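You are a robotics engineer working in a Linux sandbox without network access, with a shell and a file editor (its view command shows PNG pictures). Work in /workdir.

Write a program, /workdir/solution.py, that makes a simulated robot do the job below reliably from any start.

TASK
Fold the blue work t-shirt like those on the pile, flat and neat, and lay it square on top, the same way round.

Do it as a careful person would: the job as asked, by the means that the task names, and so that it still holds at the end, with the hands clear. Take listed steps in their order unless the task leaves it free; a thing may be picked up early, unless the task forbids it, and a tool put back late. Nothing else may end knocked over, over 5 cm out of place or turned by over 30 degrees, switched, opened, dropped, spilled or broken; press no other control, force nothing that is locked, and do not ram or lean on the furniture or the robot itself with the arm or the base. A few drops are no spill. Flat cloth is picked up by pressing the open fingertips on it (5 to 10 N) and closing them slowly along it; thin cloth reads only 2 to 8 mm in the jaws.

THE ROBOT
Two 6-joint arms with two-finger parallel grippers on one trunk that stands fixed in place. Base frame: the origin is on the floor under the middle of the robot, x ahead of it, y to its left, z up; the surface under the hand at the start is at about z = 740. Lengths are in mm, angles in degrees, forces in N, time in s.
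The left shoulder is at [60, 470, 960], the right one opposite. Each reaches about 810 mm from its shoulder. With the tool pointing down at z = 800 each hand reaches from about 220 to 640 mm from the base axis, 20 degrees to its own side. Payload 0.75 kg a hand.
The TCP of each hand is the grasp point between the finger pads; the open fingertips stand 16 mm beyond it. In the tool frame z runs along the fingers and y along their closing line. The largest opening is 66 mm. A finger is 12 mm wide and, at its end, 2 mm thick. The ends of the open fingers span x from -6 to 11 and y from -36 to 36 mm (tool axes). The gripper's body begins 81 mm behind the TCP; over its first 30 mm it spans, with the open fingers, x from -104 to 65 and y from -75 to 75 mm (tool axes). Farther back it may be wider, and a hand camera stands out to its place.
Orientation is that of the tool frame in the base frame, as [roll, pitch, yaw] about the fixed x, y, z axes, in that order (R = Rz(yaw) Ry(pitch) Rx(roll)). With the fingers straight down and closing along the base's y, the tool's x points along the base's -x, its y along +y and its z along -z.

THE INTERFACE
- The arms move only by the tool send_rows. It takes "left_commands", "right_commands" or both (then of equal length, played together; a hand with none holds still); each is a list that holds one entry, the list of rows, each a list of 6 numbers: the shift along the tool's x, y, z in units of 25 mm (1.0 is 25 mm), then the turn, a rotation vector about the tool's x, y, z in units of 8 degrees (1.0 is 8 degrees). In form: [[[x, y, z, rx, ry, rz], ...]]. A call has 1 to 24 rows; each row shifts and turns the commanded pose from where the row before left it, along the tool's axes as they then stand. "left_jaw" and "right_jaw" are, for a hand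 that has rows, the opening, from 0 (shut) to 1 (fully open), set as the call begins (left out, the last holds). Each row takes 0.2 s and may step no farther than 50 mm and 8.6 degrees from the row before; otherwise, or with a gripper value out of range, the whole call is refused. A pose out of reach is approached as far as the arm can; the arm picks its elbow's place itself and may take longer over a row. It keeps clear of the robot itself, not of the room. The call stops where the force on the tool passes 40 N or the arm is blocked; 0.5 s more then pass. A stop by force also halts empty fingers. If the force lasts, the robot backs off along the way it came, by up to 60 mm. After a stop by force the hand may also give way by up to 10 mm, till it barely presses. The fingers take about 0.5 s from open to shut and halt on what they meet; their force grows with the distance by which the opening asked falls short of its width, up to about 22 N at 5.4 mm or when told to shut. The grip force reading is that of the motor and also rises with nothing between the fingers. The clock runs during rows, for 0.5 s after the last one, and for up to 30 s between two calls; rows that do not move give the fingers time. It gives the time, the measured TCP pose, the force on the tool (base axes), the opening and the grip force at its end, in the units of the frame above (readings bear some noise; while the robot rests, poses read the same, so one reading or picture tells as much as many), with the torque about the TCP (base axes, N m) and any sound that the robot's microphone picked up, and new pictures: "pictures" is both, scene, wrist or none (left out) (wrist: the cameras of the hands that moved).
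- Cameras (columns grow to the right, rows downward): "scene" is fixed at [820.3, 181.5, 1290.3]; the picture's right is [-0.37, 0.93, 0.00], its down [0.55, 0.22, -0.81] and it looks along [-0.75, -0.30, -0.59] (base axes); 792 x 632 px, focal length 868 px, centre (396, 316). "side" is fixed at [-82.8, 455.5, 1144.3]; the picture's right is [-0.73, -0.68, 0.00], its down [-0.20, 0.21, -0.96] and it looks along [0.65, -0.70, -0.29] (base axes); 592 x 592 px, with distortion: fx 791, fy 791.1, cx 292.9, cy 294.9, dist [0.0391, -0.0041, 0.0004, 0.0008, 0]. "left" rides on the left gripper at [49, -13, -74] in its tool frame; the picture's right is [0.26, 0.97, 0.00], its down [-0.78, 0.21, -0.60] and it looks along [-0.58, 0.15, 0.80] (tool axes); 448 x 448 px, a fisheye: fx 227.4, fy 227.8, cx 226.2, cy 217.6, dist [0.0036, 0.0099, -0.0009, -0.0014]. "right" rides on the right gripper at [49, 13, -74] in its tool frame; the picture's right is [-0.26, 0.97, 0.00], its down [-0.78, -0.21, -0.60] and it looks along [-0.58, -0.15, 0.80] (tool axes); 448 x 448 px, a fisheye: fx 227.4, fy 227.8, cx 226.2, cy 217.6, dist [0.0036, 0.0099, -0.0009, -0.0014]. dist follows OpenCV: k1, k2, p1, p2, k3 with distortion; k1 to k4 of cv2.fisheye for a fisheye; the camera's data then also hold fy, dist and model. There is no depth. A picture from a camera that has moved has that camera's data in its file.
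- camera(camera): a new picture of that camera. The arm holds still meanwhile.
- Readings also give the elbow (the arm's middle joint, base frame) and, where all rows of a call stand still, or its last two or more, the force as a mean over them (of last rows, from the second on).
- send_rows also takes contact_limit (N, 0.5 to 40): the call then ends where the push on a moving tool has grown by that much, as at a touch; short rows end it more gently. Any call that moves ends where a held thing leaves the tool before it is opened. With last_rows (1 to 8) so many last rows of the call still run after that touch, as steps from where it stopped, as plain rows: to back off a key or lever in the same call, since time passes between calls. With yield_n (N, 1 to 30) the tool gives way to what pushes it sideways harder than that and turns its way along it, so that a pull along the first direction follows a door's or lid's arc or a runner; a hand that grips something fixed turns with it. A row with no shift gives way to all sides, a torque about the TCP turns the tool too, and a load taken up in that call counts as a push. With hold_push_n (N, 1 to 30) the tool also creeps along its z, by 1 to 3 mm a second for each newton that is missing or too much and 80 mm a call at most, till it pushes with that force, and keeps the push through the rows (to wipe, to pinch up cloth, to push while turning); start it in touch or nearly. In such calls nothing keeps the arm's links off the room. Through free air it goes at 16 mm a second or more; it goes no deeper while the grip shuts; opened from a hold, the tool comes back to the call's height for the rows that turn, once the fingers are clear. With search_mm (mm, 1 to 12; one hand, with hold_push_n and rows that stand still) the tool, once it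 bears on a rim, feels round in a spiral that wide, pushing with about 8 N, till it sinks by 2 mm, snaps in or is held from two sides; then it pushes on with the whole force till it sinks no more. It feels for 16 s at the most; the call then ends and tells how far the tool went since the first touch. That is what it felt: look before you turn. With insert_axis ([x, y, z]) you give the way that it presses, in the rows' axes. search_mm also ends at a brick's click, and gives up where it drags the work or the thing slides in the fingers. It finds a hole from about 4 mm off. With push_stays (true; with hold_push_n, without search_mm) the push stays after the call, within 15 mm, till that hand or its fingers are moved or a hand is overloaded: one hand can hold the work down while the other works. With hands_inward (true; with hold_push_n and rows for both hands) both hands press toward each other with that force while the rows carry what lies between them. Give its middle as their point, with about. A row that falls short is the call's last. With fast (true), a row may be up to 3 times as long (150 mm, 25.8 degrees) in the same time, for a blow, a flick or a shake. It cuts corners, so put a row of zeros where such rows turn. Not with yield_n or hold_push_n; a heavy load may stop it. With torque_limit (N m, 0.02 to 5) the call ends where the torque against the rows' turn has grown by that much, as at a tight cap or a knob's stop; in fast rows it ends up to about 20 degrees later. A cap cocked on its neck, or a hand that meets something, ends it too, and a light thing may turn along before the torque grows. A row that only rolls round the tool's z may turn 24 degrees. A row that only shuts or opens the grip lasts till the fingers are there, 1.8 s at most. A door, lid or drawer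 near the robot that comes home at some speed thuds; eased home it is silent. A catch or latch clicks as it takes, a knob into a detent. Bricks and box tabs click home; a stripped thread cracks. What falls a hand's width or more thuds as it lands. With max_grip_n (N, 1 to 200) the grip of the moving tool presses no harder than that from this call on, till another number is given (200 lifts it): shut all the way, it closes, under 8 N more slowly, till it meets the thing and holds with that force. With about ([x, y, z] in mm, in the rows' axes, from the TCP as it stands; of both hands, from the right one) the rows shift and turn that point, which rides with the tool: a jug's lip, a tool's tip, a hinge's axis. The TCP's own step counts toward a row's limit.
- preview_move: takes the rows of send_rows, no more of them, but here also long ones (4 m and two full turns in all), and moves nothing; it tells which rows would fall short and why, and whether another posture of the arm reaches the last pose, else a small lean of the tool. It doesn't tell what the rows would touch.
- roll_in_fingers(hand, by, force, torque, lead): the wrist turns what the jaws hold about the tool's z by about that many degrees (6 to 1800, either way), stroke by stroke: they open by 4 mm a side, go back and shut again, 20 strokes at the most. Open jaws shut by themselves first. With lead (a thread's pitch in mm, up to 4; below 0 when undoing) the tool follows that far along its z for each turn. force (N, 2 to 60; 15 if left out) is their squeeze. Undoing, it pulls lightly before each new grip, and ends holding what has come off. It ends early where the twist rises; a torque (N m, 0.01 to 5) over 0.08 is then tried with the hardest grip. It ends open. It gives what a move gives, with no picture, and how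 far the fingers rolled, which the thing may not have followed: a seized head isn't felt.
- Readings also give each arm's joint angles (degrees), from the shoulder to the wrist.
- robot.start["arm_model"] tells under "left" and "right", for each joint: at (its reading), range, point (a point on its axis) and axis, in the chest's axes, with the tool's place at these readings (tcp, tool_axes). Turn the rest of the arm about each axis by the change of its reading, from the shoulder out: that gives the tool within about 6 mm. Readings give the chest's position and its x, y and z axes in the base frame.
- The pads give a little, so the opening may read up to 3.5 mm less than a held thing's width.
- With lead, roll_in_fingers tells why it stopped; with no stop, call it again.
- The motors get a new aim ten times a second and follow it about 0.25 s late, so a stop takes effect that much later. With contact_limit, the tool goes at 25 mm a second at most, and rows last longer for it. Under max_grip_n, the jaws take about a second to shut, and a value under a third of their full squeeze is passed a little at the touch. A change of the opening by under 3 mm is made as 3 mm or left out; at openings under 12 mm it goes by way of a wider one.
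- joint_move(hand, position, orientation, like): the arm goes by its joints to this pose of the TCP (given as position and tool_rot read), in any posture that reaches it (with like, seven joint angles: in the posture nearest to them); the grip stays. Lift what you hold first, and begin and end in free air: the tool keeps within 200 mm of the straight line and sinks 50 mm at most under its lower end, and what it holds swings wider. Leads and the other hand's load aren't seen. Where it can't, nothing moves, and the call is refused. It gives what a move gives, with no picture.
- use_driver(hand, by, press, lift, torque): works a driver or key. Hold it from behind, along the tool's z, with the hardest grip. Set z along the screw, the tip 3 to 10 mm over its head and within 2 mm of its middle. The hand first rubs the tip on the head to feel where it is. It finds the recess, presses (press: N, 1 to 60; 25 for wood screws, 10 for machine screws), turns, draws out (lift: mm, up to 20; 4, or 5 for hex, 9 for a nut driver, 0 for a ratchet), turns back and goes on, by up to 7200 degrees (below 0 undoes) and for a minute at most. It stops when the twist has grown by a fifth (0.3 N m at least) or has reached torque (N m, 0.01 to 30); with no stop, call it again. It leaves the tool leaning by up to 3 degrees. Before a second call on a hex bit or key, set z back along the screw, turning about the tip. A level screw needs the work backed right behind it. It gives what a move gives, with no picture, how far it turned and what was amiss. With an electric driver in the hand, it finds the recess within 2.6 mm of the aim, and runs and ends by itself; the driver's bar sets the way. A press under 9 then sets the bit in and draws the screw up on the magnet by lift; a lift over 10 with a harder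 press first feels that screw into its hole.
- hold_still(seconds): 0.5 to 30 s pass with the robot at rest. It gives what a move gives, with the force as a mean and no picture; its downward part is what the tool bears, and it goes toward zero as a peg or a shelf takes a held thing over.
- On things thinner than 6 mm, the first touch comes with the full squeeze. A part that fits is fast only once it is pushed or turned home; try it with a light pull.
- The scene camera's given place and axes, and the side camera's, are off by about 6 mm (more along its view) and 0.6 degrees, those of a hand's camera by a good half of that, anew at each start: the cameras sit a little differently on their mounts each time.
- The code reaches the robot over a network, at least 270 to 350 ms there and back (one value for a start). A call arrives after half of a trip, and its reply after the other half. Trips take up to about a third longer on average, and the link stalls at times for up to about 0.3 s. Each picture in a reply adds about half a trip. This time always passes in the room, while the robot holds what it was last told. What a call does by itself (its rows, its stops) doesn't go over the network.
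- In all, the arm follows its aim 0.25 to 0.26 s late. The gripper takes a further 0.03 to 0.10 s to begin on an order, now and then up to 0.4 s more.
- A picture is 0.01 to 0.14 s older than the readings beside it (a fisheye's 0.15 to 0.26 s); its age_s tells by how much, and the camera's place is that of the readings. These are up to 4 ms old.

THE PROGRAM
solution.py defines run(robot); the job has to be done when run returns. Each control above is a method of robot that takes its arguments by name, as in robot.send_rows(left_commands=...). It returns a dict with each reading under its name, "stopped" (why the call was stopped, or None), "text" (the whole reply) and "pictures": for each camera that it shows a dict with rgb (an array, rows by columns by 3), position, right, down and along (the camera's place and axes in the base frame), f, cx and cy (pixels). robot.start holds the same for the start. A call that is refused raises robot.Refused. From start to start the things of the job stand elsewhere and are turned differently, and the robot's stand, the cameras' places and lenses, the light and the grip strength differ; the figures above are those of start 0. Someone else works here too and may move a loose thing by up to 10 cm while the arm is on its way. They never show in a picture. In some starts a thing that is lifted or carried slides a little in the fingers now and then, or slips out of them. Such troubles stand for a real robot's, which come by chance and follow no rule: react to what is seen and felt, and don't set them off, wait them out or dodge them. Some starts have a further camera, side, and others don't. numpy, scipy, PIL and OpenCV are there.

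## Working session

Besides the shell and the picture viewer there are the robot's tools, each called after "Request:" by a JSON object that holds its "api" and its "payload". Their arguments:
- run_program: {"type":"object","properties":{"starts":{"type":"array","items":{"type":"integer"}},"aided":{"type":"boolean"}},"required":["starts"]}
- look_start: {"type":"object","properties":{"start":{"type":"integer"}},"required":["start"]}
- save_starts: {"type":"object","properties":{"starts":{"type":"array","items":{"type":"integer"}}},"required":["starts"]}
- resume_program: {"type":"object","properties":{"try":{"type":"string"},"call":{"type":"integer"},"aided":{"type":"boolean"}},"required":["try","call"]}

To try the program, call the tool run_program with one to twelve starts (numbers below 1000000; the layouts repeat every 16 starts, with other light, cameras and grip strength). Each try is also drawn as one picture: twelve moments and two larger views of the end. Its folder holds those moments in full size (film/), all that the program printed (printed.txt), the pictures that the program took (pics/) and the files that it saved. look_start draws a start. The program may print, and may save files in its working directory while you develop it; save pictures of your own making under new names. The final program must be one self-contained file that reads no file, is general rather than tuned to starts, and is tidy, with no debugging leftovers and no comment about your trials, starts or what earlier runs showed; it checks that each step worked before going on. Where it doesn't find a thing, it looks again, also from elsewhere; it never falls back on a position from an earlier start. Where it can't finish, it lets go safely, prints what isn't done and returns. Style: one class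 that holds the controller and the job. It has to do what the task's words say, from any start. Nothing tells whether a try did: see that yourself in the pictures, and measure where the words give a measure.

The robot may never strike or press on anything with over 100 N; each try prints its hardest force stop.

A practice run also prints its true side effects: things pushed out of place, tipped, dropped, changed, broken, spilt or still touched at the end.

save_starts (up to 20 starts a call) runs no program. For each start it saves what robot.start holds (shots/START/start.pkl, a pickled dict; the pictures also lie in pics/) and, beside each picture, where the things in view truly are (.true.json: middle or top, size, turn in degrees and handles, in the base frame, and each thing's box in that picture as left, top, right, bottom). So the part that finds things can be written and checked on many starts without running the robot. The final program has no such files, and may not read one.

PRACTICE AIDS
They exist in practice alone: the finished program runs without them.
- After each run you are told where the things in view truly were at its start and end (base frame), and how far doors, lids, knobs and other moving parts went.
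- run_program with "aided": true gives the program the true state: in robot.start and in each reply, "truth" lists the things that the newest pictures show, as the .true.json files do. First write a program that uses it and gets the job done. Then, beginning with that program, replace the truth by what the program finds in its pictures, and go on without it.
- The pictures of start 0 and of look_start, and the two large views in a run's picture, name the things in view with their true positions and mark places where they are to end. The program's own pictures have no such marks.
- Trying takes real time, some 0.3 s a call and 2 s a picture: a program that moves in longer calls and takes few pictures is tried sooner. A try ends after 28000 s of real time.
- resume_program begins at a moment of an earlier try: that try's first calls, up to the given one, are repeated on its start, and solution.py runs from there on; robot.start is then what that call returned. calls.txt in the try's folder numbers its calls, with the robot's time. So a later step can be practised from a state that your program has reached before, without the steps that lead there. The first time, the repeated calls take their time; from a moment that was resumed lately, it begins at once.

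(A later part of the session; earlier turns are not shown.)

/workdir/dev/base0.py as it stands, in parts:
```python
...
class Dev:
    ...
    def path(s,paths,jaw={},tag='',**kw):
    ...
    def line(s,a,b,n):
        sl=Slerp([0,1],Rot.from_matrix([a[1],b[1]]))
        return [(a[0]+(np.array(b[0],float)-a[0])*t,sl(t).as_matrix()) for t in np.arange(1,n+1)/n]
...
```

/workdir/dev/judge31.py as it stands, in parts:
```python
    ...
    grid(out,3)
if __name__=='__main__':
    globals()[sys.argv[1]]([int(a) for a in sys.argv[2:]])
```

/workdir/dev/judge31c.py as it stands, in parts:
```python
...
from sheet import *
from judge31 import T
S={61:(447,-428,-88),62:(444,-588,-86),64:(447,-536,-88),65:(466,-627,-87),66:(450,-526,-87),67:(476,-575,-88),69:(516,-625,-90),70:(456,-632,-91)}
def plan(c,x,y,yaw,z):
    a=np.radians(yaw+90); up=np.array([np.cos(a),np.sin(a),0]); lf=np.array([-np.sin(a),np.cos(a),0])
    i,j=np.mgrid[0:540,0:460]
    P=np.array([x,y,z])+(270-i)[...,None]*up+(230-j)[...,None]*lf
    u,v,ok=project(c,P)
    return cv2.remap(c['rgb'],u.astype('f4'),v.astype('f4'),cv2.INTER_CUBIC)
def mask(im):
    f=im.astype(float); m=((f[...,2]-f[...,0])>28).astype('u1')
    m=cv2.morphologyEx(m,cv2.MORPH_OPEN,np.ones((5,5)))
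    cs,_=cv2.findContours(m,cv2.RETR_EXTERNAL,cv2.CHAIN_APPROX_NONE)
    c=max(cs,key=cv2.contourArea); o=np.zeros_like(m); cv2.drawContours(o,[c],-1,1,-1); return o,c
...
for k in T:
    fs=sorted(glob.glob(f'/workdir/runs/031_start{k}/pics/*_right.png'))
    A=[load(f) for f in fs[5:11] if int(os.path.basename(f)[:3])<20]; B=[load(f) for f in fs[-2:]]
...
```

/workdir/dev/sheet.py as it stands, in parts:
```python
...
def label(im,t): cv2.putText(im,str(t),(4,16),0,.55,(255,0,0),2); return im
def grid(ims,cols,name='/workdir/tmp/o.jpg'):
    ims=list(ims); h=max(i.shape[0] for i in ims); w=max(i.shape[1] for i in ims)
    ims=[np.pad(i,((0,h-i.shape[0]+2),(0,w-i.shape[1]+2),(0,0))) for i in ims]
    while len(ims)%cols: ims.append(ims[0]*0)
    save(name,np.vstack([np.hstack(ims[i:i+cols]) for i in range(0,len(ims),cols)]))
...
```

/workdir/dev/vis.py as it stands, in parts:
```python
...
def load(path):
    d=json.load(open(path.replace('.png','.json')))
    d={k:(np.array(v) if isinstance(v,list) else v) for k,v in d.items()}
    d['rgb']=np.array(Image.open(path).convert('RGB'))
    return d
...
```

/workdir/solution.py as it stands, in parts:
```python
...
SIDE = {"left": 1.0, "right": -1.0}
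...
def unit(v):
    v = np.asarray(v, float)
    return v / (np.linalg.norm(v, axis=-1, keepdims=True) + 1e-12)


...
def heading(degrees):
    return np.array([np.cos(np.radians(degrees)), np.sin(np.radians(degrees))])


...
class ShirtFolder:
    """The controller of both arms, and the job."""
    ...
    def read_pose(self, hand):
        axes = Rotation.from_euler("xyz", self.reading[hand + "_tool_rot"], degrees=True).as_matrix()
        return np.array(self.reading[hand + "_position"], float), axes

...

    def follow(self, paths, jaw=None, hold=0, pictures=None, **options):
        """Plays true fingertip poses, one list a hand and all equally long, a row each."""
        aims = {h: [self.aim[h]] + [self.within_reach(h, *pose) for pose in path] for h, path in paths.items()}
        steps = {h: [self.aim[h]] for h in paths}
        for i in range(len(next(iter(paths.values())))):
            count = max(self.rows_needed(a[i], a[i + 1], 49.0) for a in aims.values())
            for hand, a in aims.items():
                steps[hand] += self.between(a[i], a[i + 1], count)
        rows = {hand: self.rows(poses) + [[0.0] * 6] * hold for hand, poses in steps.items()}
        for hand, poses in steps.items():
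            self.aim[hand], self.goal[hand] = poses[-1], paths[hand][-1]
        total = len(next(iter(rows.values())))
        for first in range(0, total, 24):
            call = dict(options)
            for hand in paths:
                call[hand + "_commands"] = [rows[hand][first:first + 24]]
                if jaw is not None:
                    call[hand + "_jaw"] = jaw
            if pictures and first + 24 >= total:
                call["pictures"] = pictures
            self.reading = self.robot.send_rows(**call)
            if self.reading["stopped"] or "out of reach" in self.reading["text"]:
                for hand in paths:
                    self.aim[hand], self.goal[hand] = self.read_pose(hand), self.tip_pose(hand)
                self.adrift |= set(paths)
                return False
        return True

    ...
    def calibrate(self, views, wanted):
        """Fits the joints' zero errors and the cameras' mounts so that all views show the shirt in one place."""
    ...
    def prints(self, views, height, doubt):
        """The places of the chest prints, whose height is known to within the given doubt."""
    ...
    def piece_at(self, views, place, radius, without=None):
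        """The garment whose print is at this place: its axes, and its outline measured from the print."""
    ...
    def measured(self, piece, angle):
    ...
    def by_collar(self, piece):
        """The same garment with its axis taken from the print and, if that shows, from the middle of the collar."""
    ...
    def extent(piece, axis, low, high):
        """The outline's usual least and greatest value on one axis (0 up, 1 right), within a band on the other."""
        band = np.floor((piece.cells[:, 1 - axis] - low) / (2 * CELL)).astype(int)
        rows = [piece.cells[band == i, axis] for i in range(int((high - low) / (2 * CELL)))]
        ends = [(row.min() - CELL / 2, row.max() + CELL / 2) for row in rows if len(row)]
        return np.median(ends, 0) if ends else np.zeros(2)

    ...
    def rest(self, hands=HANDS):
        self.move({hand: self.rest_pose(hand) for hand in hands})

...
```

View /workdir/tmp/j4.jpg

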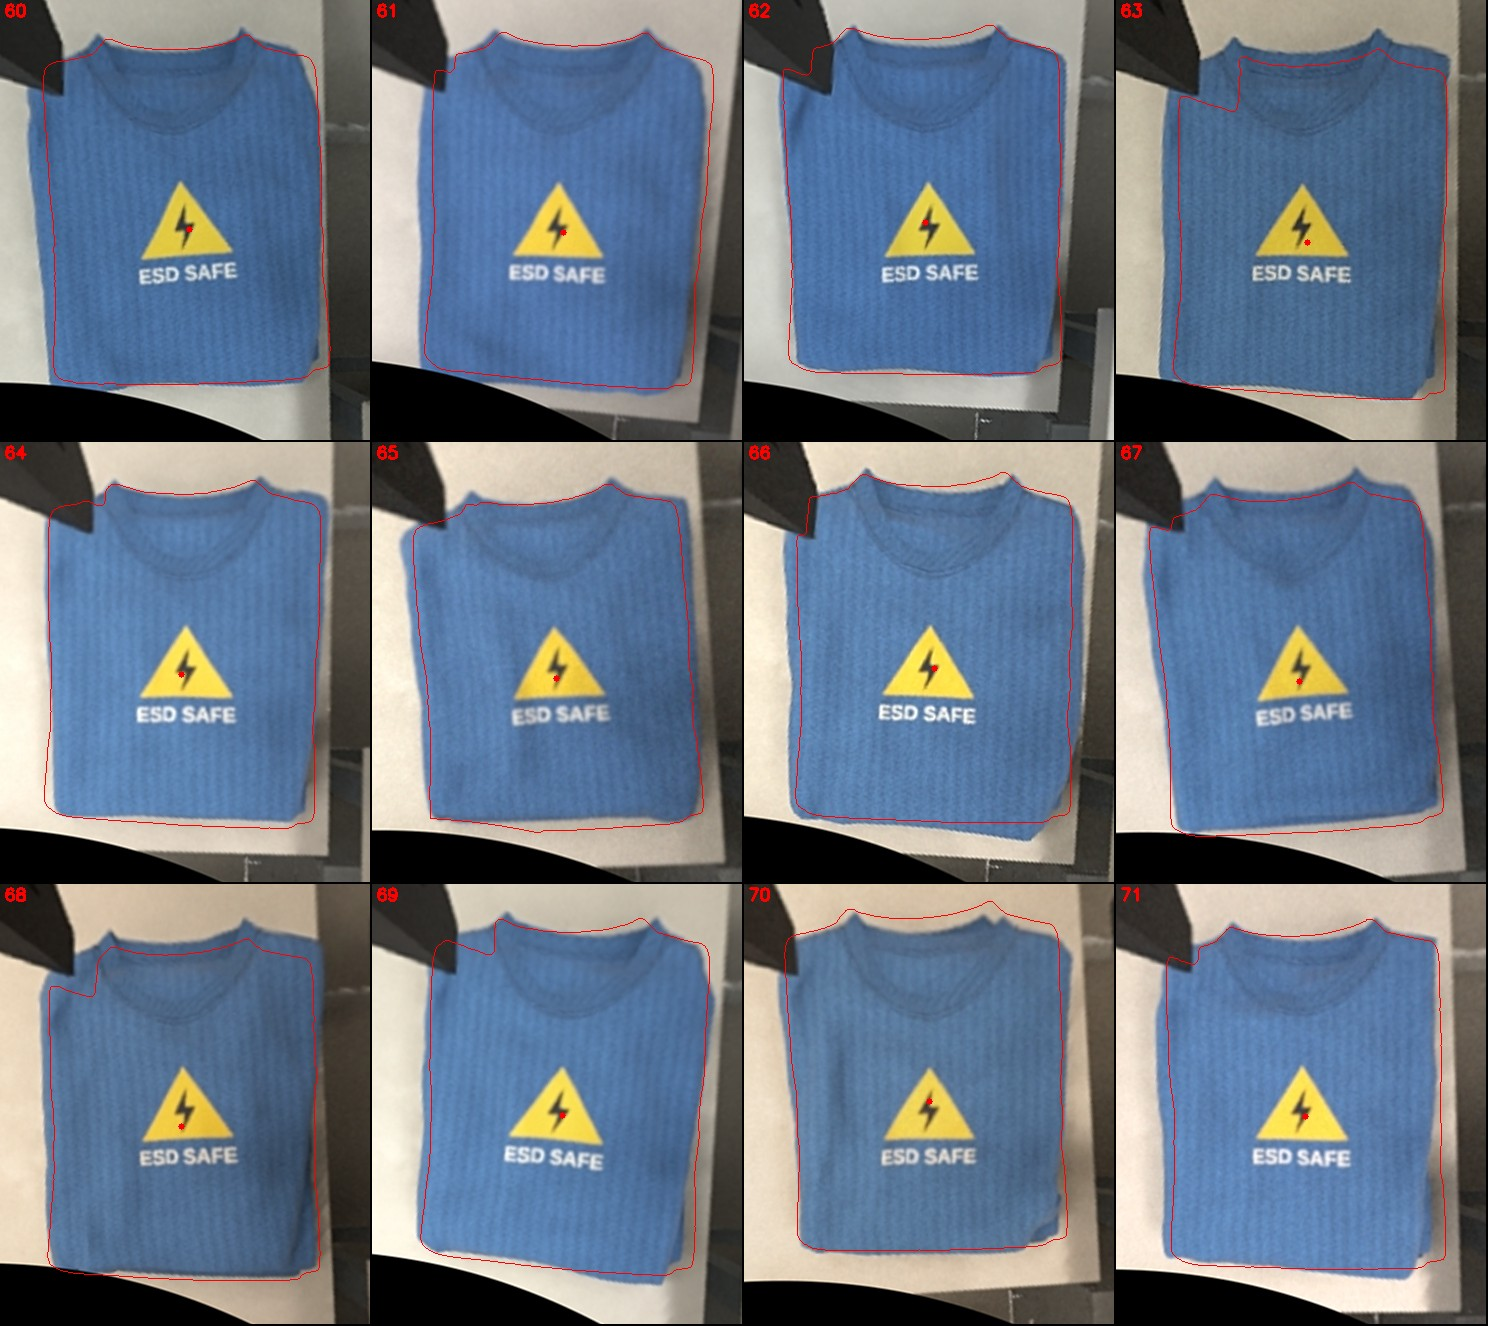

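Request:
{"api": "run_program", "payload": {"starts": [72,73,74,75]}}

```text
start 72: the program ran to its end; ended at 289 s after 104 calls; force stops 0; side effects: none; picture: runs/033_start72/film.png
truly, at the start (base frame, mm): blue work t-shirt middle [438.0, 56.0, 744.0], its own corners (two of the hem, then the upper outer ends) [[238.0, -314.0, 742.0], [605.0, -302.0, 742.0], [695.0, 250.0, 742.0], [211.0, 228.0, 658.0]], the middle of its top edge [445.0, 366.0, 742.0], 78% lying open
truly, at the end (base frame, mm): blue work t-shirt middle [437.0, -485.0, 790.0], its own corners (two of the hem, then the upper outer ends) [[584.0, -441.0, 781.0], [555.0, -512.0, 781.0], [504.0, -452.0, 780.0], [510.0, -524.0, 790.0]], the middle of its top edge [622.0, -496.0, 781.0], 30% lying open; folded blue t-shirt middle [460.0, -490.0, 769.0], turned -91.0 degrees; folded blue t-shirt middle [453.0, -487.0, 750.0], turned -92.0 degrees
The shirt lies folded on the pile.

start 73: the program ran to its end; ended at 328 s after 117 calls; force stops 0; side effects: none; picture: runs/033_start73/film.png
truly, at the start (base frame, mm): blue work t-shirt middle [438.0, -44.0, 744.0], its own corners (two of the hem, then the upper outer ends) [[238.0, -414.0, 742.0], [605.0, -402.0, 742.0], [695.0, 150.0, 742.0], [211.0, 128.0, 658.0]], the middle of its top edge [445.0, 266.0, 742.0], 78% lying open
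truly, at the end (base frame, mm): blue work t-shirt middle [482.0, -584.0, 790.0], its own corners (two of the hem, then the upper outer ends) [[628.0, -526.0, 783.0], [593.0, -590.0, 781.0], [550.0, -545.0, 780.0], [556.0, -621.0, 794.0]], the middle of its top edge [665.0, -594.0, 781.0], 30% lying open; folded blue t-shirt middle [511.0, -580.0, 769.0], turned -90.0 degrees; folded blue t-shirt middle [505.0, -579.0, 750.0], turned -91.0 degrees
The shirt lies folded on the pile.

start 74: the program ran to its end; ended at 267 s after 99 calls; force stops 0; side effects: none; picture: runs/033_start74/film.png
truly, at the start (base frame, mm): blue work t-shirt middle [438.0, 56.0, 744.0], its own corners (two of the hem, then the upper outer ends) [[238.0, -314.0, 742.0], [605.0, -302.0, 742.0], [695.0, 250.0, 742.0], [211.0, 228.0, 658.0]], the middle of its top edge [445.0, 366.0, 742.0], 78% lying open
truly, at the end (base frame, mm): blue work t-shirt middle [420.0, -480.0, 791.0], its own corners (two of the hem, then the upper outer ends) [[555.0, -437.0, 781.0], [539.0, -507.0, 781.0], [486.0, -476.0, 780.0], [476.0, -518.0, 796.0]], the middle of its top edge [602.0, -484.0, 781.0], 29% lying open; folded blue t-shirt middle [433.0, -474.0, 769.0], turned -90.0 degrees; folded blue t-shirt middle [427.0, -480.0, 750.0], turned -92.0 degrees
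The shirt lies folded on the pile.

start 75: the program ran to its end; ended at 293 s after 104 calls; force stops 0; side effects: none; picture: runs/033_start75/film.png
truly, at the start (base frame, mm): blue work t-shirt middle [438.0, -44.0, 744.0], its own corners (two of the hem, then the upper outer ends) [[238.0, -414.0, 742.0], [605.0, -402.0, 742.0], [695.0, 150.0, 742.0], [211.0, 128.0, 658.0]], the middle of its top edge [445.0, 266.0, 742.0], 78% lying open
truly, at the end (base frame, mm): blue work t-shirt middle [456.0, -579.0, 790.0], its own corners (two of the hem, then the upper outer ends) [[602.0, -528.0, 781.0], [574.0, -604.0, 781.0], [519.0, -535.0, 780.0], [510.0, -606.0, 789.0]], the middle of its top edge [639.0, -575.0, 782.0], 30% lying open; folded blue t-shirt middle [476.0, -576.0, 769.0], turned -87.0 degrees; folded blue t-shirt middle [471.0, -577.0, 750.0], turned -88.0 degrees
The shirt lies folded on the pile.
```

```bash
cd /workdir/dev; python3 - <<'E'
s=open('judge31c.py').read()
s=s.replace("from judge31 import T","T={72:(460,-490,-91),73:(511,-580,-90),74:(433,-474,-90),75:(476,-576,-87)}")
s=s.replace("031_start","033_start").replace("j4.jpg","j5.jpg")
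open('judge33.py','w').write(s)
E
python3 judge33.py; cd ..; grep -l "folded" shots/{8,9,10,11}/pics/*.true.json 2>/dev/null | head; python3 - <<'E'
import json,glob
for k in (8,9,10,11):
    seen={}
    for f in glob.glob(f'/workdir/shots/{k}/pics/*.true.json'):
        d=json.load(open(f)); d=d if isinstance(d,list) else d.get('things',d)
        for t in d:
            if 'fold' in t.get('name',''): seen[str((t['centre'],t['yaw']))]=1
    print(k,list(seen))
E
```

```text
72 * same view 1.000 cam shift [-9. 15.  5.] logo shift (right,near) [-11.   6.] logo scale 0.987 edges out L +14 R -4 far -7 near +4
72 * same view 1.000 cam shift [-10.  13.   6.] logo shift (right,near) [-11.   7.] logo scale 0.991 edges out L +13 R -6 far -9 near +5
73 * same view 1.000 cam shift [ 1. -8.  8.] logo shift (right,near) [9. 9.] logo scale 1.001 edges out L -6 R +15 far -12 near +7
73 * same view 1.000 cam shift [ 5. -7.  5.] logo shift (right,near) [ 7. 10.] logo scale 0.998 edges out L -4 R +12 far -14 near +9
74 * same view 1.000 cam shift [27.  5.  2.] logo shift (right,near) [  0. -14.] logo scale 0.995 edges out L +6 R +11 far +3 near -9
74 * same view 1.000 cam shift [28.  6.  2.] logo shift (right,near) [  0. -14.] logo scale 1.021 edges out L +5 R +9 far +2 near -10
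75 * same view 1.000 cam shift [-25.  44.  -0.] logo shift (right,near) [-6.  0.] logo scale 1.025 edges out L +14 R +4 far -4 near +6
75 * same view 1.000 cam shift [-8. 40.  1.] logo shift (right,near) [-6. -1.] logo scale 1.026 edges out L +15 R +2 far -2 near +3
shots/8/pics/000_left.true.json
shots/8/pics/000_right.true.json
shots/8/pics/000_scene.true.json
shots/8/pics/000_side.true.json
shots/9/pics/000_left.true.json
shots/9/pics/000_right.true.json
shots/9/pics/000_scene.true.json
shots/9/pics/000_side.true.json
shots/10/pics/000_left.true.json
shots/10/pics/000_right.true.json
8 ['([461.0, -492.0, 769.0], -90.0)', '([455.0, -486.0, 750.0], -92.0)']
9 ['([511.0, -576.0, 769.0], -89.0)', '([505.0, -570.0, 750.0], -92.0)']
10 ['([433.0, -478.0, 769.0], -89.0)']
11 ['([476.0, -583.0, 769.0], -85.0)', '([469.0, -578.0, 750.0], -88.0)']
```

View /workdir/tmp/j5.jpg

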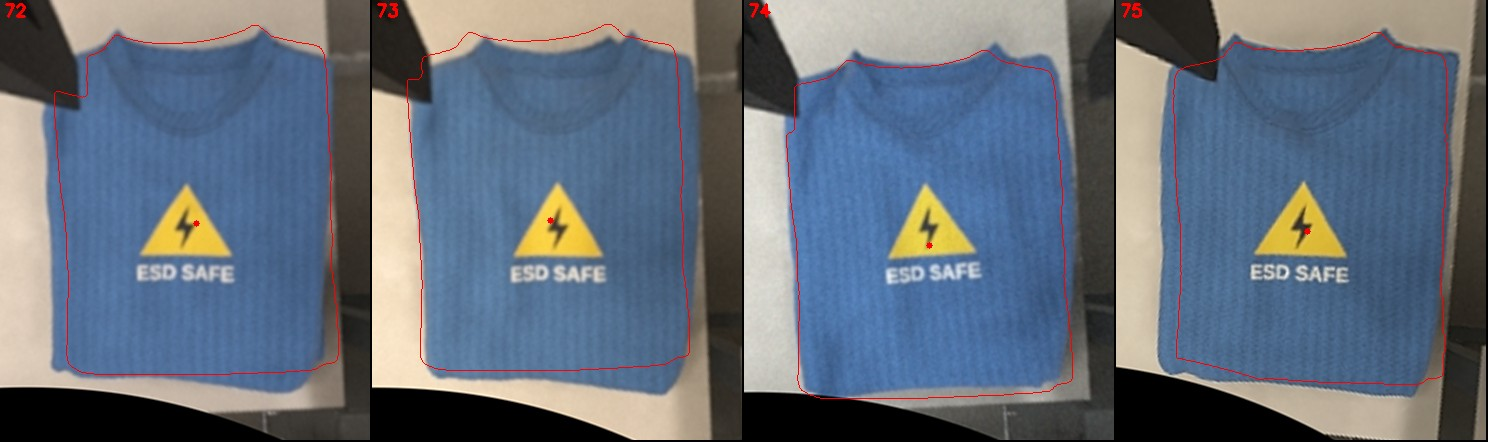

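```bash
cd /workdir/dev; cat > judge_all.py <<'E'
import sys,re; sys.path.insert(0,'/workdir/dev')
src=open('/workdir/dev/judge31c.py').read().split('out=[]')[0]
exec(src)
from scipy import ndimage
T={k:v[:3] for k,v in T.items()}; T.update({72:(460,-490,-91),73:(511,-580,-90),74:(433,-474,-90),75:(476,-576,-87)})
S.update({72:(461,-492,-90),73:(511,-576,-89),74:(433,-478,-89),75:(476,-583,-85)})
for k in (60,63,68,71):
    for kk in (k%16,k%16+16,k%16+32):
        for f in glob.glob(f'/workdir/shots/{kk}/pics/*.true.json'):
            d=json.load(open(f)); d=d if isinstance(d,list) else d.get('things',d)
            for t in d:
                if 'fold' in t.get('name','') and t['centre'][2]>760: S[k]=(*t['centre'][:2],t['yaw'])
print({k:S.get(k) for k in (60,63,68,71)})
out=[]
for k in T:
    run='031' if k<72 else '033'
    fs=sorted(glob.glob(f'/workdir/runs/{run}_start{k}/pics/*_right.png'))
    A=[load(f) for f in fs[5:11] if int(os.path.basename(f)[:3])<20]; B=[load(f) for f in fs[-2:]]
    e=T[k]; s=S.get(k,e)
    for b in sorted(B,key=lambda b:abs(b['right'][1])):
        a=max(A,key=lambda a:1000*a['right']@b['right']-np.linalg.norm(a['position']-b['position']))
        ia=plan(a,*s,779); ib=plan(b,*e,803)
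        (ma,ca),(mb,cb)=mask(ia),mask(ib)
        hid=ndimage.binary_dilation(ndimage.binary_opening((ia.max(2)<62)|(ib.max(2)<62),iterations=4),iterations=8)
        hid&=np.arange(460)[None]<ca[:,0,0].max()-60
        d=ndimage.distance_transform_edt((ma==0)&~hid)*mb
        r,c=np.nonzero(ma); r0,c0=r.mean(),c.mean()
        i,j=np.indices(d.shape); u=(i-r0)/186; v=(j-c0)/143
        parts=dict(L=-v>abs(u),R=v>abs(u),far=-u>abs(v),near=u>abs(v))
        print(k,'*' if k not in S else ' ',' '.join('%s %2.0f'%(n,d[p].max()) for n,p in parts.items()),end='   |  ')
        if abs(b['right'][1])<.8 and k in(66,68,70,72,73,60,71,69):
            im=ib.copy(); cv2.drawContours(im,[ca],-1,(255,0,0),1)
            out.append(label(cv2.warpAffine(im,np.array([[1,0,230-c0-45],[0,1,270-r0-45]],'f4'),(370,450)),k))
    print()
grid(out,4,'/workdir/tmp/j6.jpg')
E
python3 judge_all.py
```

```text
{60: (551.0, -494.0, -88.0), 63: None, 68: (513.0, -540.0, -90.0), 71: None}
60   L 11 R 17 far 12 near 13   |  60   L  9 R 17 far 13 near 11   |  
61   L 17 R  0 far  8 near 15   |  61   L 17 R  1 far  8 near  8   |  
62   L  8 R  8 far  5 near  5   |  62   L  7 R  9 far  6 near  4   |  
63 * L 17 R 17 far 21 near  3   |  63 * L 18 R 16 far 21 near  1   |  
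64   L  4 R 14 far 13 near  2   |  64   L  4 R 14 far 12 near  1   |  
65   L 12 R 13 far 12 near  0   |  65   L 14 R 12 far 12 near  0   |  
66   L 15 R 15 far  5 near 15   |  66   L 15 R 14 far  6 near 19   |  
67   L 15 R  9 far 16 near  1   |  67   L 11 R  9 far 16 near  0   |  
68   L 14 R 21 far 26 near  0   |  68   L 11 R 21 far 25 near  0   |  
69   L  9 R  8 far 10 near 10   |  69   L  9 R  8 far 11 near 10   |  
70   L  9 R 12 far  0 near  6   |  70   L  8 R 12 far  0 near  4   |  
71 * L 15 R  5 far  5 near 13   |  71 * L 16 R  5 far  5 near 12   |  
72   L 15 R  7 far  6 near 19   |  72   L 14 R  8 far  5 near 19   |  
73   L  3 R 16 far  5 near 25   |  73   L  5 R 14 far  3 near 27   |  
74   L  6 R 20 far 19 near  2   |  74   L  3 R 19 far 18 near  0   |  
75   L 11 R 19 far 10 near 10   |  75   L 11 R 19 far  9 near  9   |  
```

View /workdir/tmp/j6.jpg

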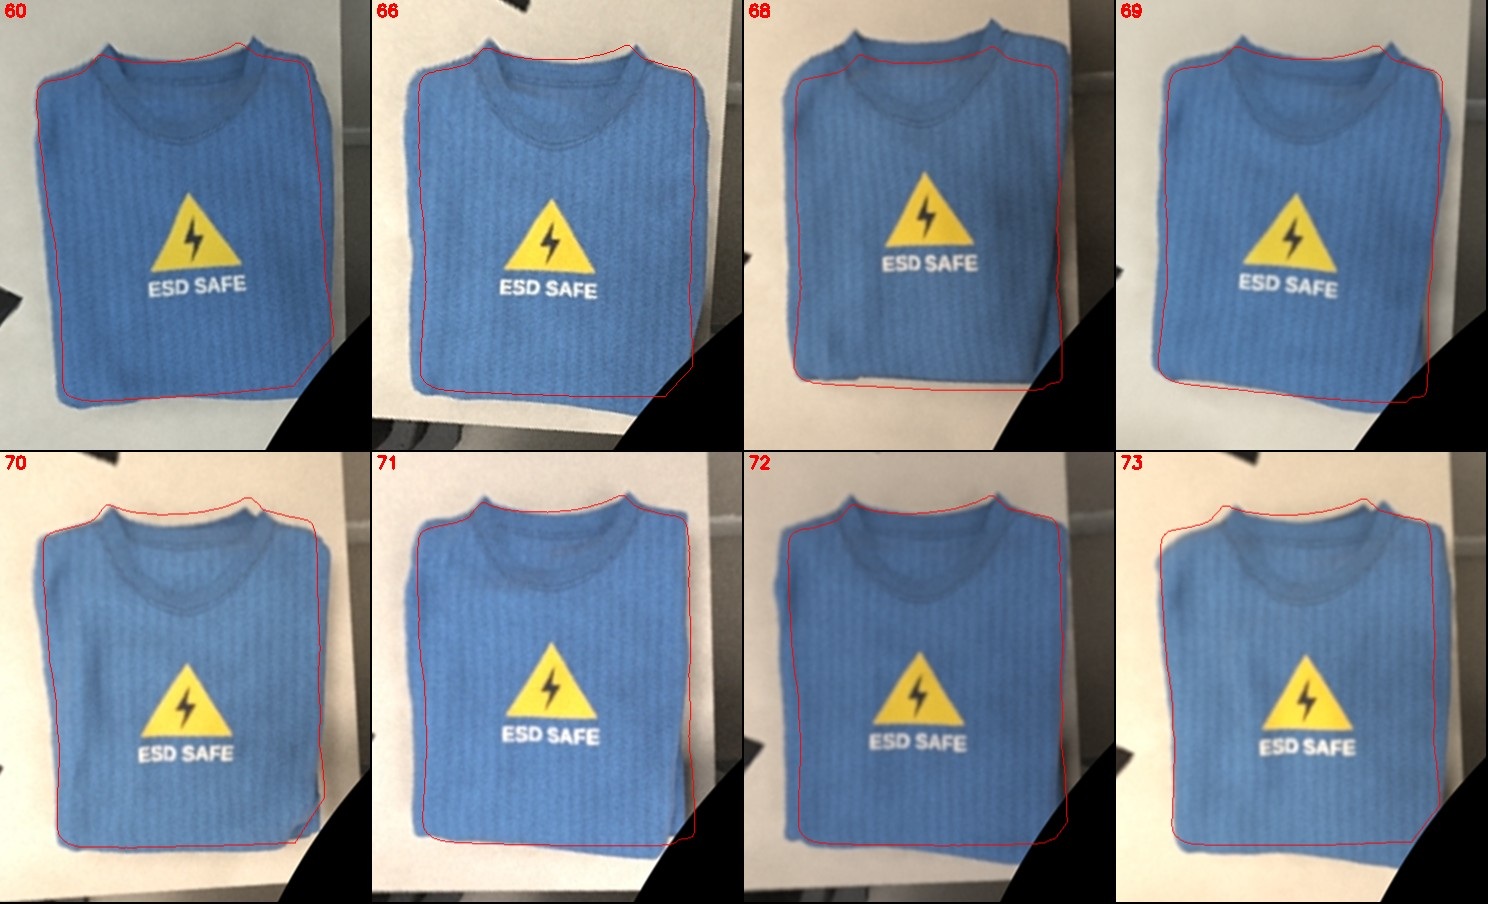

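```bash
cd /workdir/dev; nproc; cat > replay_half.py <<'E'
import sys; sys.path.insert(0,'/workdir/dev'); sys.path.insert(0,'/workdir')
import os; os.environ['OMP_NUM_THREADS']='1'; os.environ['OPENBLAS_NUM_THREADS']='1'
from sheet import *
import solution as S
from scipy.spatial.transform import Rotation
from types import SimpleNamespace
from multiprocessing import Pool
def reading(run,n):
    r={'pictures':{}}
    for f in glob.glob(f'{run}/pics/{n}_*.png'):
        name=f[:-4].split('_')[-1]; c=load(f); r['pictures'][name]=c
        if name in S.HANDS:
            s=S.SIDE[name]
            M=np.array([[.256*s,.967,0],[-.776,.205*s,-.598],[-.577,.153*s,.802]]).T
            R=Rotation.from_matrix(np.array([c['right'],c['down'],c['along']]).T@M.T)
            r[name+'_tool_rot']=R.as_euler('xyz',degrees=True); r[name+'_position']=c['position']-R.apply([49,-13*s,-74])
    return r
def one(k):
    run=f"/workdir/runs/{'031' if k<72 else '033'}_start{k}"
    ns=sorted({os.path.basename(f)[:3] for f in glob.glob(run+'/pics/*.png')})
    both=[n for n in ns if os.path.exists(f'{run}/pics/{n}_left.png') and os.path.exists(f'{run}/pics/{n}_right.png')]
    me=S.ShirtFolder(SimpleNamespace(start=reading(run,'000')))
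    def V(nn):
        o=[]
        for n in nn: me.reading=reading(run,n); o+=me.views()
        return o
    views=V(both[:6]); marks=me.prints(views,760,10)
    shirt,pile=sorted((m[:2] for m in marks),key=lambda xy:abs(xy[1]))[:2]
    way,apart=S.unit(shirt-pile),np.linalg.norm(shirt-pile)
    me.calibrate(views,lambda xy:np.abs((xy-pile)@way-(apart+460)/2)<(apart+140)/2)
    i=ns.index(both[5]); pv=views+V(ns[i+1:i+3])
    me.pile=me.piece_at(pv,min(me.prints(pv,771,3),key=lambda p:np.linalg.norm(p[:2]-pile)),265)
    hv=V(both[-3:-1]); m=min(me.prints(hv,745,3),key=lambda p:abs(p[1]))
    sh=me.by_collar(me.piece_at(hv,m,620,me.pile))
    prof=[me.extent(sh,0,r-15,r+15)[0] for r in(-200,-135,-70,0,70,135,200)]
    # the stack just after the patting
    j=ns.index(both[-1]); rest=[int(n) for n in ns[j+1:]]; g=int(np.argmax(np.diff(rest)))
    before=V(['%03d'%n for n in rest[g-1:g+1]]); after=V(['%03d'%n for n in rest[g+1:g+3]])
    pb=me.piece_at(before,min(me.prints(before,me.pile.top,3),key=lambda p:np.linalg.norm(p[:2]-[409,-41])),265)
    pa=me.piece_at(after,min(me.prints(after,me.pile.top+22,8),key=lambda p:np.linalg.norm(p[:2]-[409,-41])),265)
    ang=me.pile.angle+pb.print_angle-me.pile.print_angle
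    off=(pa.mark-pb.mark)@np.array([S.heading(ang),S.heading(ang-90)]).T
    pa=me.measured(pa,ang); p2=[me.extent(pa,0,r-15,r+15)[0] for r in(-115,-60,0,60,105)]
    im=np.zeros((480,640,3),'u1'); c=sh.cells; 
    for du in(0,1,2):
        for dv in (0,1,2): im[np.clip((250-c[:,0]).astype(int)+du,0,479),np.clip((320+c[:,1]).astype(int)+dv,0,639)]=(70,120,200)
    for r in(-143,143): cv2.line(im,(320+r,0),(320+r,480),(255,0,0),1)
    cv2.line(im,(0,int(250-me.pile.low)),(640,int(250-me.pile.low)),(255,255,0),1)
    txt='%d pile low %.0f high %.0f | half high %.0f low %s ang %.0f | laid off %s turn %.1f low %s'%(k,me.pile.low,me.pile.high,sh.high,np.round(prof).astype(int),sh.angle,off.round(),pa.print_angle-pb.print_angle,np.round(p2).astype(int))
    return txt,label(cv2.resize(im,(384,288),interpolation=cv2.INTER_AREA),k)
def safe(k):
    try: return one(k)
    except Exception as e: return f'{k} {e!r}',np.zeros((288,384,3),'u1')
if __name__=='__main__':
    with Pool(4) as p: R=p.map(safe,range(60,76))
    for t,_ in R: print(t)
    grid([i for _,i in R],4,'/workdir/tmp/j7.jpg')
E
time python3 replay_half.py
```

```text
2
60 pile low -157 high 201 | half high 210 low [-160 -160 -160 -159 -160 -161 -159] ang 118 | laid off [ 3. -4.] turn 2.3 low [-160 -157 -159 -166 -166]
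61 pile low -155 high 203 | half high 209 low [-153 -154 -155 -157 -158 -161 -162] ang 120 | laid off [  8. -14.] turn 3.7 low [-170 -164 -166 -167 -164]
62 pile low -154 high 203 | half high 211 low [-148 -149 -147 -145 -145 -146 -144] ang 118 | laid off [ -5. -11.] turn 0.4 low [-144 -146 -148 -152 -150]
63 pile low -157 high 204 | half high 210 low [-159 -160 -160 -159 -159 -160 -159] ang 118 | laid off [ 7. -9.] turn -0.0 low [-158 -156 -160 -163 -165]
64 pile low -153 high 203 | half high 207 low [-145 -148 -145 -145 -143 -139 -141] ang 118 | laid off [ 3. -8.] turn -1.0 low [-148 -149 -153 -154 -154]
65 ValueError('not enough values to unpack (expected 2, got 1)')
66 pile low -154 high 204 | half high 211 low [-155 -156 -156 -156 -155 -155 -151] ang 119 | laid off [ -0. -15.] turn -1.4 low [-155 -154 -158 -165 -167]
67 pile low -153 high 202 | half high 209 low [-154 -154 -151 -148 -146 -147 -146] ang 117 | laid off [ 12. -11.] turn -0.5 low [-155 -159 -163 -165 -162]
68 pile low -155 high 203 | half high 209 low [-158 -158 -154 -151 -147 -147 -146] ang 117 | laid off [15. -5.] turn 4.1 low [-161 -160 -164 -165 -163]
69 pile low -155 high 205 | half high 212 low [-156 -155 -153 -152 -153 -153 -152] ang 117 | laid off [  2. -15.] turn -2.5 low [-150 -151 -155 -164 -166]
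70 pile low -152 high 204 | half high 213 low [-147 -147 -145 -142 -139 -139 -136] ang 118 | laid off [-10. -13.] turn -3.3 low [-139 -144 -145 -146 -142]
71 pile low -153 high 205 | half high 208 low [-149 -150 -152 -155 -158 -162 -159] ang 120 | laid off [ 0. -9.] turn 0.1 low [-151 -151 -159 -162 -163]
72 pile low -155 high 201 | half high 209 low [-159 -160 -159 -158 -159 -161 -156] ang 119 | laid off [ -4. -15.] turn -2.4 low [-150 -152 -157 -166 -166]
73 pile low -154 high 201 | half high 207 low [-154 -156 -156 -157 -155 -154 -152] ang 119 | laid off [ -6. -12.] turn -0.7 low [-148 -152 -158 -169 -171]
74 pile low -155 high 200 | half high 205 low [-164 -163 -161 -158 -158 -159 -156] ang 118 | laid off [ 15. -13.] turn 2.3 low [-166 -165 -167 -167 -167]
75 pile low -154 high 204 | half high 208 low [-149 -154 -154 -154 -156 -156 -154] ang 119 | laid off [ 2. -9.] turn -1.0 low [-155 -161 -160 -164 -164]
real	0m21.705s
user	0m40.551s
sys	0m1.124s
```

View /workdir/tmp/j7.jpg

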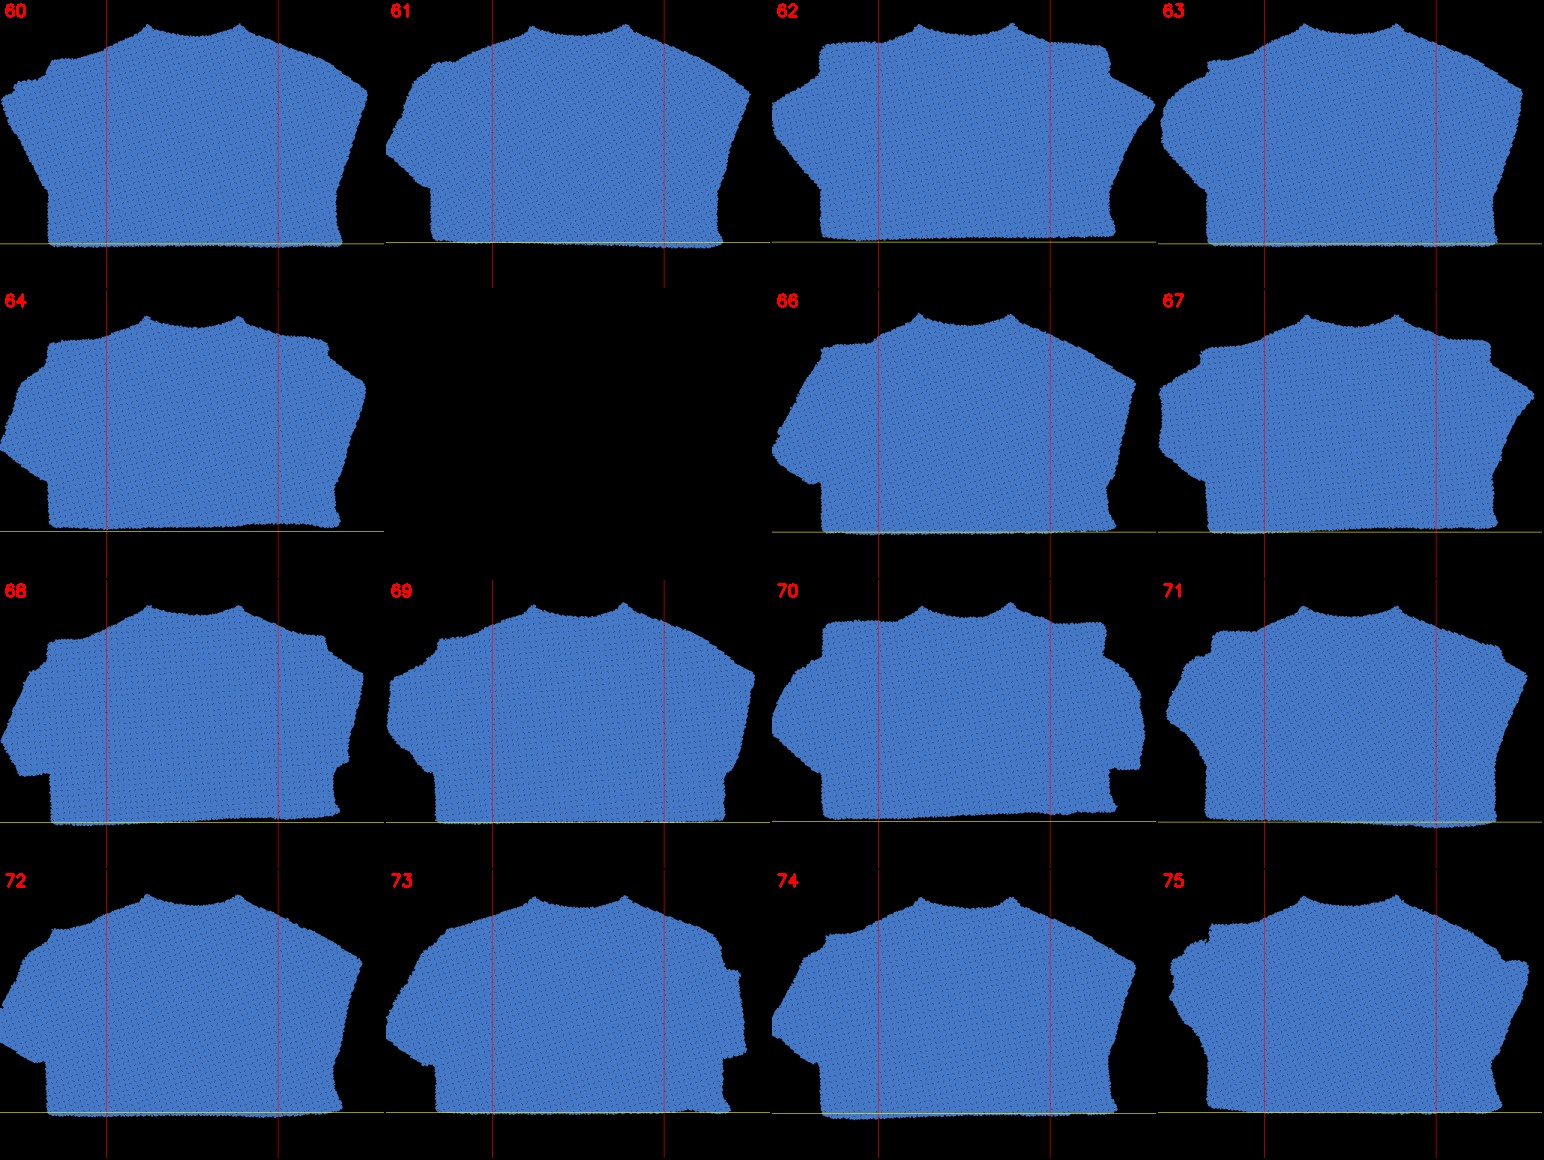

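Request:
{"api": "run_program", "payload": {"starts": [76,77,78,79,80,81]}}

```text
start 76: the program ran to its end; ended at 299 s after 109 calls; force stops 0; side effects: none; picture: runs/034_start76/film.png
truly, at the start (base frame, mm): blue work t-shirt middle [438.0, 56.0, 744.0], its own corners (two of the hem, then the upper outer ends) [[238.0, -314.0, 742.0], [605.0, -302.0, 742.0], [695.0, 250.0, 742.0], [211.0, 228.0, 658.0]], the middle of its top edge [445.0, 366.0, 742.0], 78% lying open
truly, at the end (base frame, mm): blue work t-shirt middle [544.0, -494.0, 791.0], its own corners (two of the hem, then the upper outer ends) [[681.0, -443.0, 781.0], [659.0, -509.0, 781.0], [610.0, -452.0, 780.0], [614.0, -528.0, 795.0]], the middle of its top edge [726.0, -488.0, 781.0], 29% lying open; folded blue t-shirt middle [552.0, -496.0, 769.0], turned -87.0 degrees; folded blue t-shirt middle [544.0, -496.0, 750.0], turned -89.0 degrees
The shirt lies folded on the pile.

start 77: the program ran to its end; ended at 245 s after 90 calls; force stops 0; side effects: none; picture: runs/034_start77/film.png
truly, at the start (base frame, mm): blue work t-shirt middle [438.0, 106.0, 744.0], its own corners (two of the hem, then the upper outer ends) [[238.0, -264.0, 742.0], [605.0, -252.0, 742.0], [695.0, 300.0, 742.0], [211.0, 278.0, 658.0]], the middle of its top edge [445.0, 416.0, 742.0], 78% lying open; folded blue t-shirt middle [447.0, -428.0, 769.0], turned -88.0 degrees; folded blue t-shirt middle [441.0, -423.0, 750.0], turned -91.0 degrees
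truly, at the end (base frame, mm): blue work t-shirt middle [434.0, -424.0, 791.0], its own corners (two of the hem, then the upper outer ends) [[559.0, -368.0, 781.0], [552.0, -450.0, 780.0], [494.0, -391.0, 780.0], [514.0, -459.0, 788.0]], the middle of its top edge [618.0, -427.0, 781.0], 29% lying open; folded blue t-shirt middle [444.0, -426.0, 769.0], turned -90.0 degrees; folded blue t-shirt middle [437.0, -425.0, 750.0], turned -92.0 degrees
The shirt lies folded on the pile.

start 78: the program ran to its end; ended at 305 s after 107 calls; force stops 0; side effects: none; picture: runs/034_start78/film.png
truly, at the start (base frame, mm): blue work t-shirt middle [438.0, -44.0, 744.0], its own corners (two of the hem, then the upper outer ends) [[238.0, -414.0, 742.0], [605.0, -402.0, 742.0], [695.0, 150.0, 742.0], [211.0, 128.0, 658.0]], the middle of its top edge [445.0, 266.0, 742.0], 78% lying open; folded blue t-shirt middle [444.0, -588.0, 769.0], turned -86.0 degrees; folded blue t-shirt middle [438.0, -583.0, 750.0], turned -89.0 degrees
truly, at the end (base frame, mm): blue work t-shirt middle [431.0, -585.0, 791.0], its own corners (two of the hem, then the upper outer ends) [[575.0, -523.0, 781.0], [532.0, -591.0, 785.0], [500.0, -542.0, 782.0], [496.0, -625.0, 797.0]], the middle of its top edge [612.0, -578.0, 782.0], 28% lying open; folded blue t-shirt middle [447.0, -586.0, 769.0], turned -86.0 degrees; folded blue t-shirt middle [443.0, -582.0, 750.0], turned -87.0 degrees
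The shirt lies folded on the pile.

start 79: the program ran to its end; ended at 301 s after 111 calls; force stops 0; side effects: none; picture: runs/034_start79/film.png
truly, at the start (base frame, mm): blue work t-shirt middle [438.0, 6.0, 744.0], its own corners (two of the hem, then the upper outer ends) [[238.0, -364.0, 742.0], [605.0, -352.0, 742.0], [695.0, 200.0, 742.0], [211.0, 178.0, 658.0]], the middle of its top edge [445.0, 316.0, 742.0], 78% lying open
truly, at the end (base frame, mm): blue work t-shirt middle [464.0, -516.0, 791.0], its own corners (two of the hem, then the upper outer ends) [[620.0, -475.0, 781.0], [582.0, -538.0, 781.0], [517.0, -485.0, 780.0], [520.0, -557.0, 789.0]], the middle of its top edge [646.0, -520.0, 781.0], 28% lying open; folded blue t-shirt middle [485.0, -528.0, 769.0], turned -90.0 degrees; folded blue t-shirt middle [477.0, -528.0, 750.0], turned -91.0 degrees
The shirt lies folded on the pile.

start 80: the program ran to its end; ended at 298 s after 107 calls; force stops 0; side effects: none; picture: runs/034_start80/film.png
truly, at the start (base frame, mm): blue work t-shirt middle [438.0, 6.0, 744.0], its own corners (two of the hem, then the upper outer ends) [[238.0, -364.0, 742.0], [605.0, -352.0, 742.0], [695.0, 200.0, 742.0], [211.0, 178.0, 658.0]], the middle of its top edge [445.0, 316.0, 742.0], 78% lying open; folded blue t-shirt middle [447.0, -536.0, 769.0], turned -88.0 degrees; folded blue t-shirt middle [440.0, -530.0, 750.0], turned -91.0 degrees
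truly, at the end (base frame, mm): blue work t-shirt middle [438.0, -538.0, 791.0], its own corners (two of the hem, then the upper outer ends) [[585.0, -486.0, 781.0], [566.0, -552.0, 780.0], [497.0, -496.0, 780.0], [498.0, -578.0, 791.0]], the middle of its top edge [617.0, -539.0, 781.0], 29% lying open; folded blue t-shirt middle [448.0, -534.0, 769.0], turned -90.0 degrees; folded blue t-shirt middle [440.0, -534.0, 750.0], turned -91.0 degrees
The shirt lies folded on the pile.

start 81: the program ran to its end; ended at 302 s after 104 calls; force stops 0; side effects: none; picture: runs/034_start81/film.png
truly, at the start (base frame, mm): blue work t-shirt middle [438.0, -94.0, 744.0], its own corners (two of the hem, then the upper outer ends) [[238.0, -464.0, 742.0], [605.0, -452.0, 742.0], [695.0, 100.0, 742.0], [211.0, 78.0, 658.0]], the middle of its top edge [445.0, 216.0, 742.0], 78% lying open; folded blue t-shirt middle [466.0, -627.0, 769.0], turned -87.0 degrees; folded blue t-shirt middle [460.0, -622.0, 750.0], turned -90.0 degrees
truly, at the end (base frame, mm): blue work t-shirt middle [445.0, -628.0, 790.0], its own corners (two of the hem, then the upper outer ends) [[600.0, -576.0, 781.0], [570.0, -656.0, 781.0], [495.0, -607.0, 780.0], [525.0, -667.0, 791.0]], the middle of its top edge [624.0, -622.0, 781.0], 29% lying open; folded blue t-shirt middle [468.0, -627.0, 769.0], turned -87.0 degrees; folded blue t-shirt middle [462.0, -624.0, 750.0], turned -88.0 degrees
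The shirt lies folded on the pile.
```

```bash
cd /workdir/dev; python3 - <<'E'
s=open('judge_all.py').read()
s=s.replace("print({k:S.get(k) for k in (60,63,68,71)})","T={76:(552,-496,-87),77:(444,-426,-90),78:(447,-586,-86),79:(485,-528,-90),80:(448,-534,-90),81:(468,-627,-87)}; S.update({76:S[60],77:S[61],78:S[62],80:S[64],81:S[65]})")
s=s.replace("run='031' if k<72 else '033'","run='034'").replace("if abs(b['right'][1])<.8 and k in(66,68,70,72,73,60,71,69):","if True:").replace("j6.jpg","j8.jpg")
open('judge34.py','w').write(s)
E
python3 judge34.py; md5sum ../solution.py ../runs/034_start81/solution.py ../runs/031_start60/solution.py
```

```text
76   L 11 R  8 far 14 near  3   |  76   L  9 R  6 far 12 near  1   |  
77   L 17 R 17 far 14 near  4   |  77   L 17 R 16 far 14 near  2   |  
78   L  8 R  7 far  6 near  1   |  78   L  8 R  6 far  6 near  0   |  
79 * L 28 R  0 far 24 near  0   |  79 * L 24 R 22 far 26 near  6   |  
80   L  9 R 15 far 17 near  0   |  80   L  8 R 14 far 17 near  0   |  
81   L  9 R  9 far  0 near 12   |  81   L 10 R 17 far  0 near 17   |  
3bb0b1dfe71e4c3a0bebd78c6dcd3b89  ../solution.py
3bb0b1dfe71e4c3a0bebd78c6dcd3b89  ../runs/034_start81/solution.py
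3bb0b1dfe71e4c3a0bebd78c6dcd3b89  ../runs/031_start60/solution.py
```

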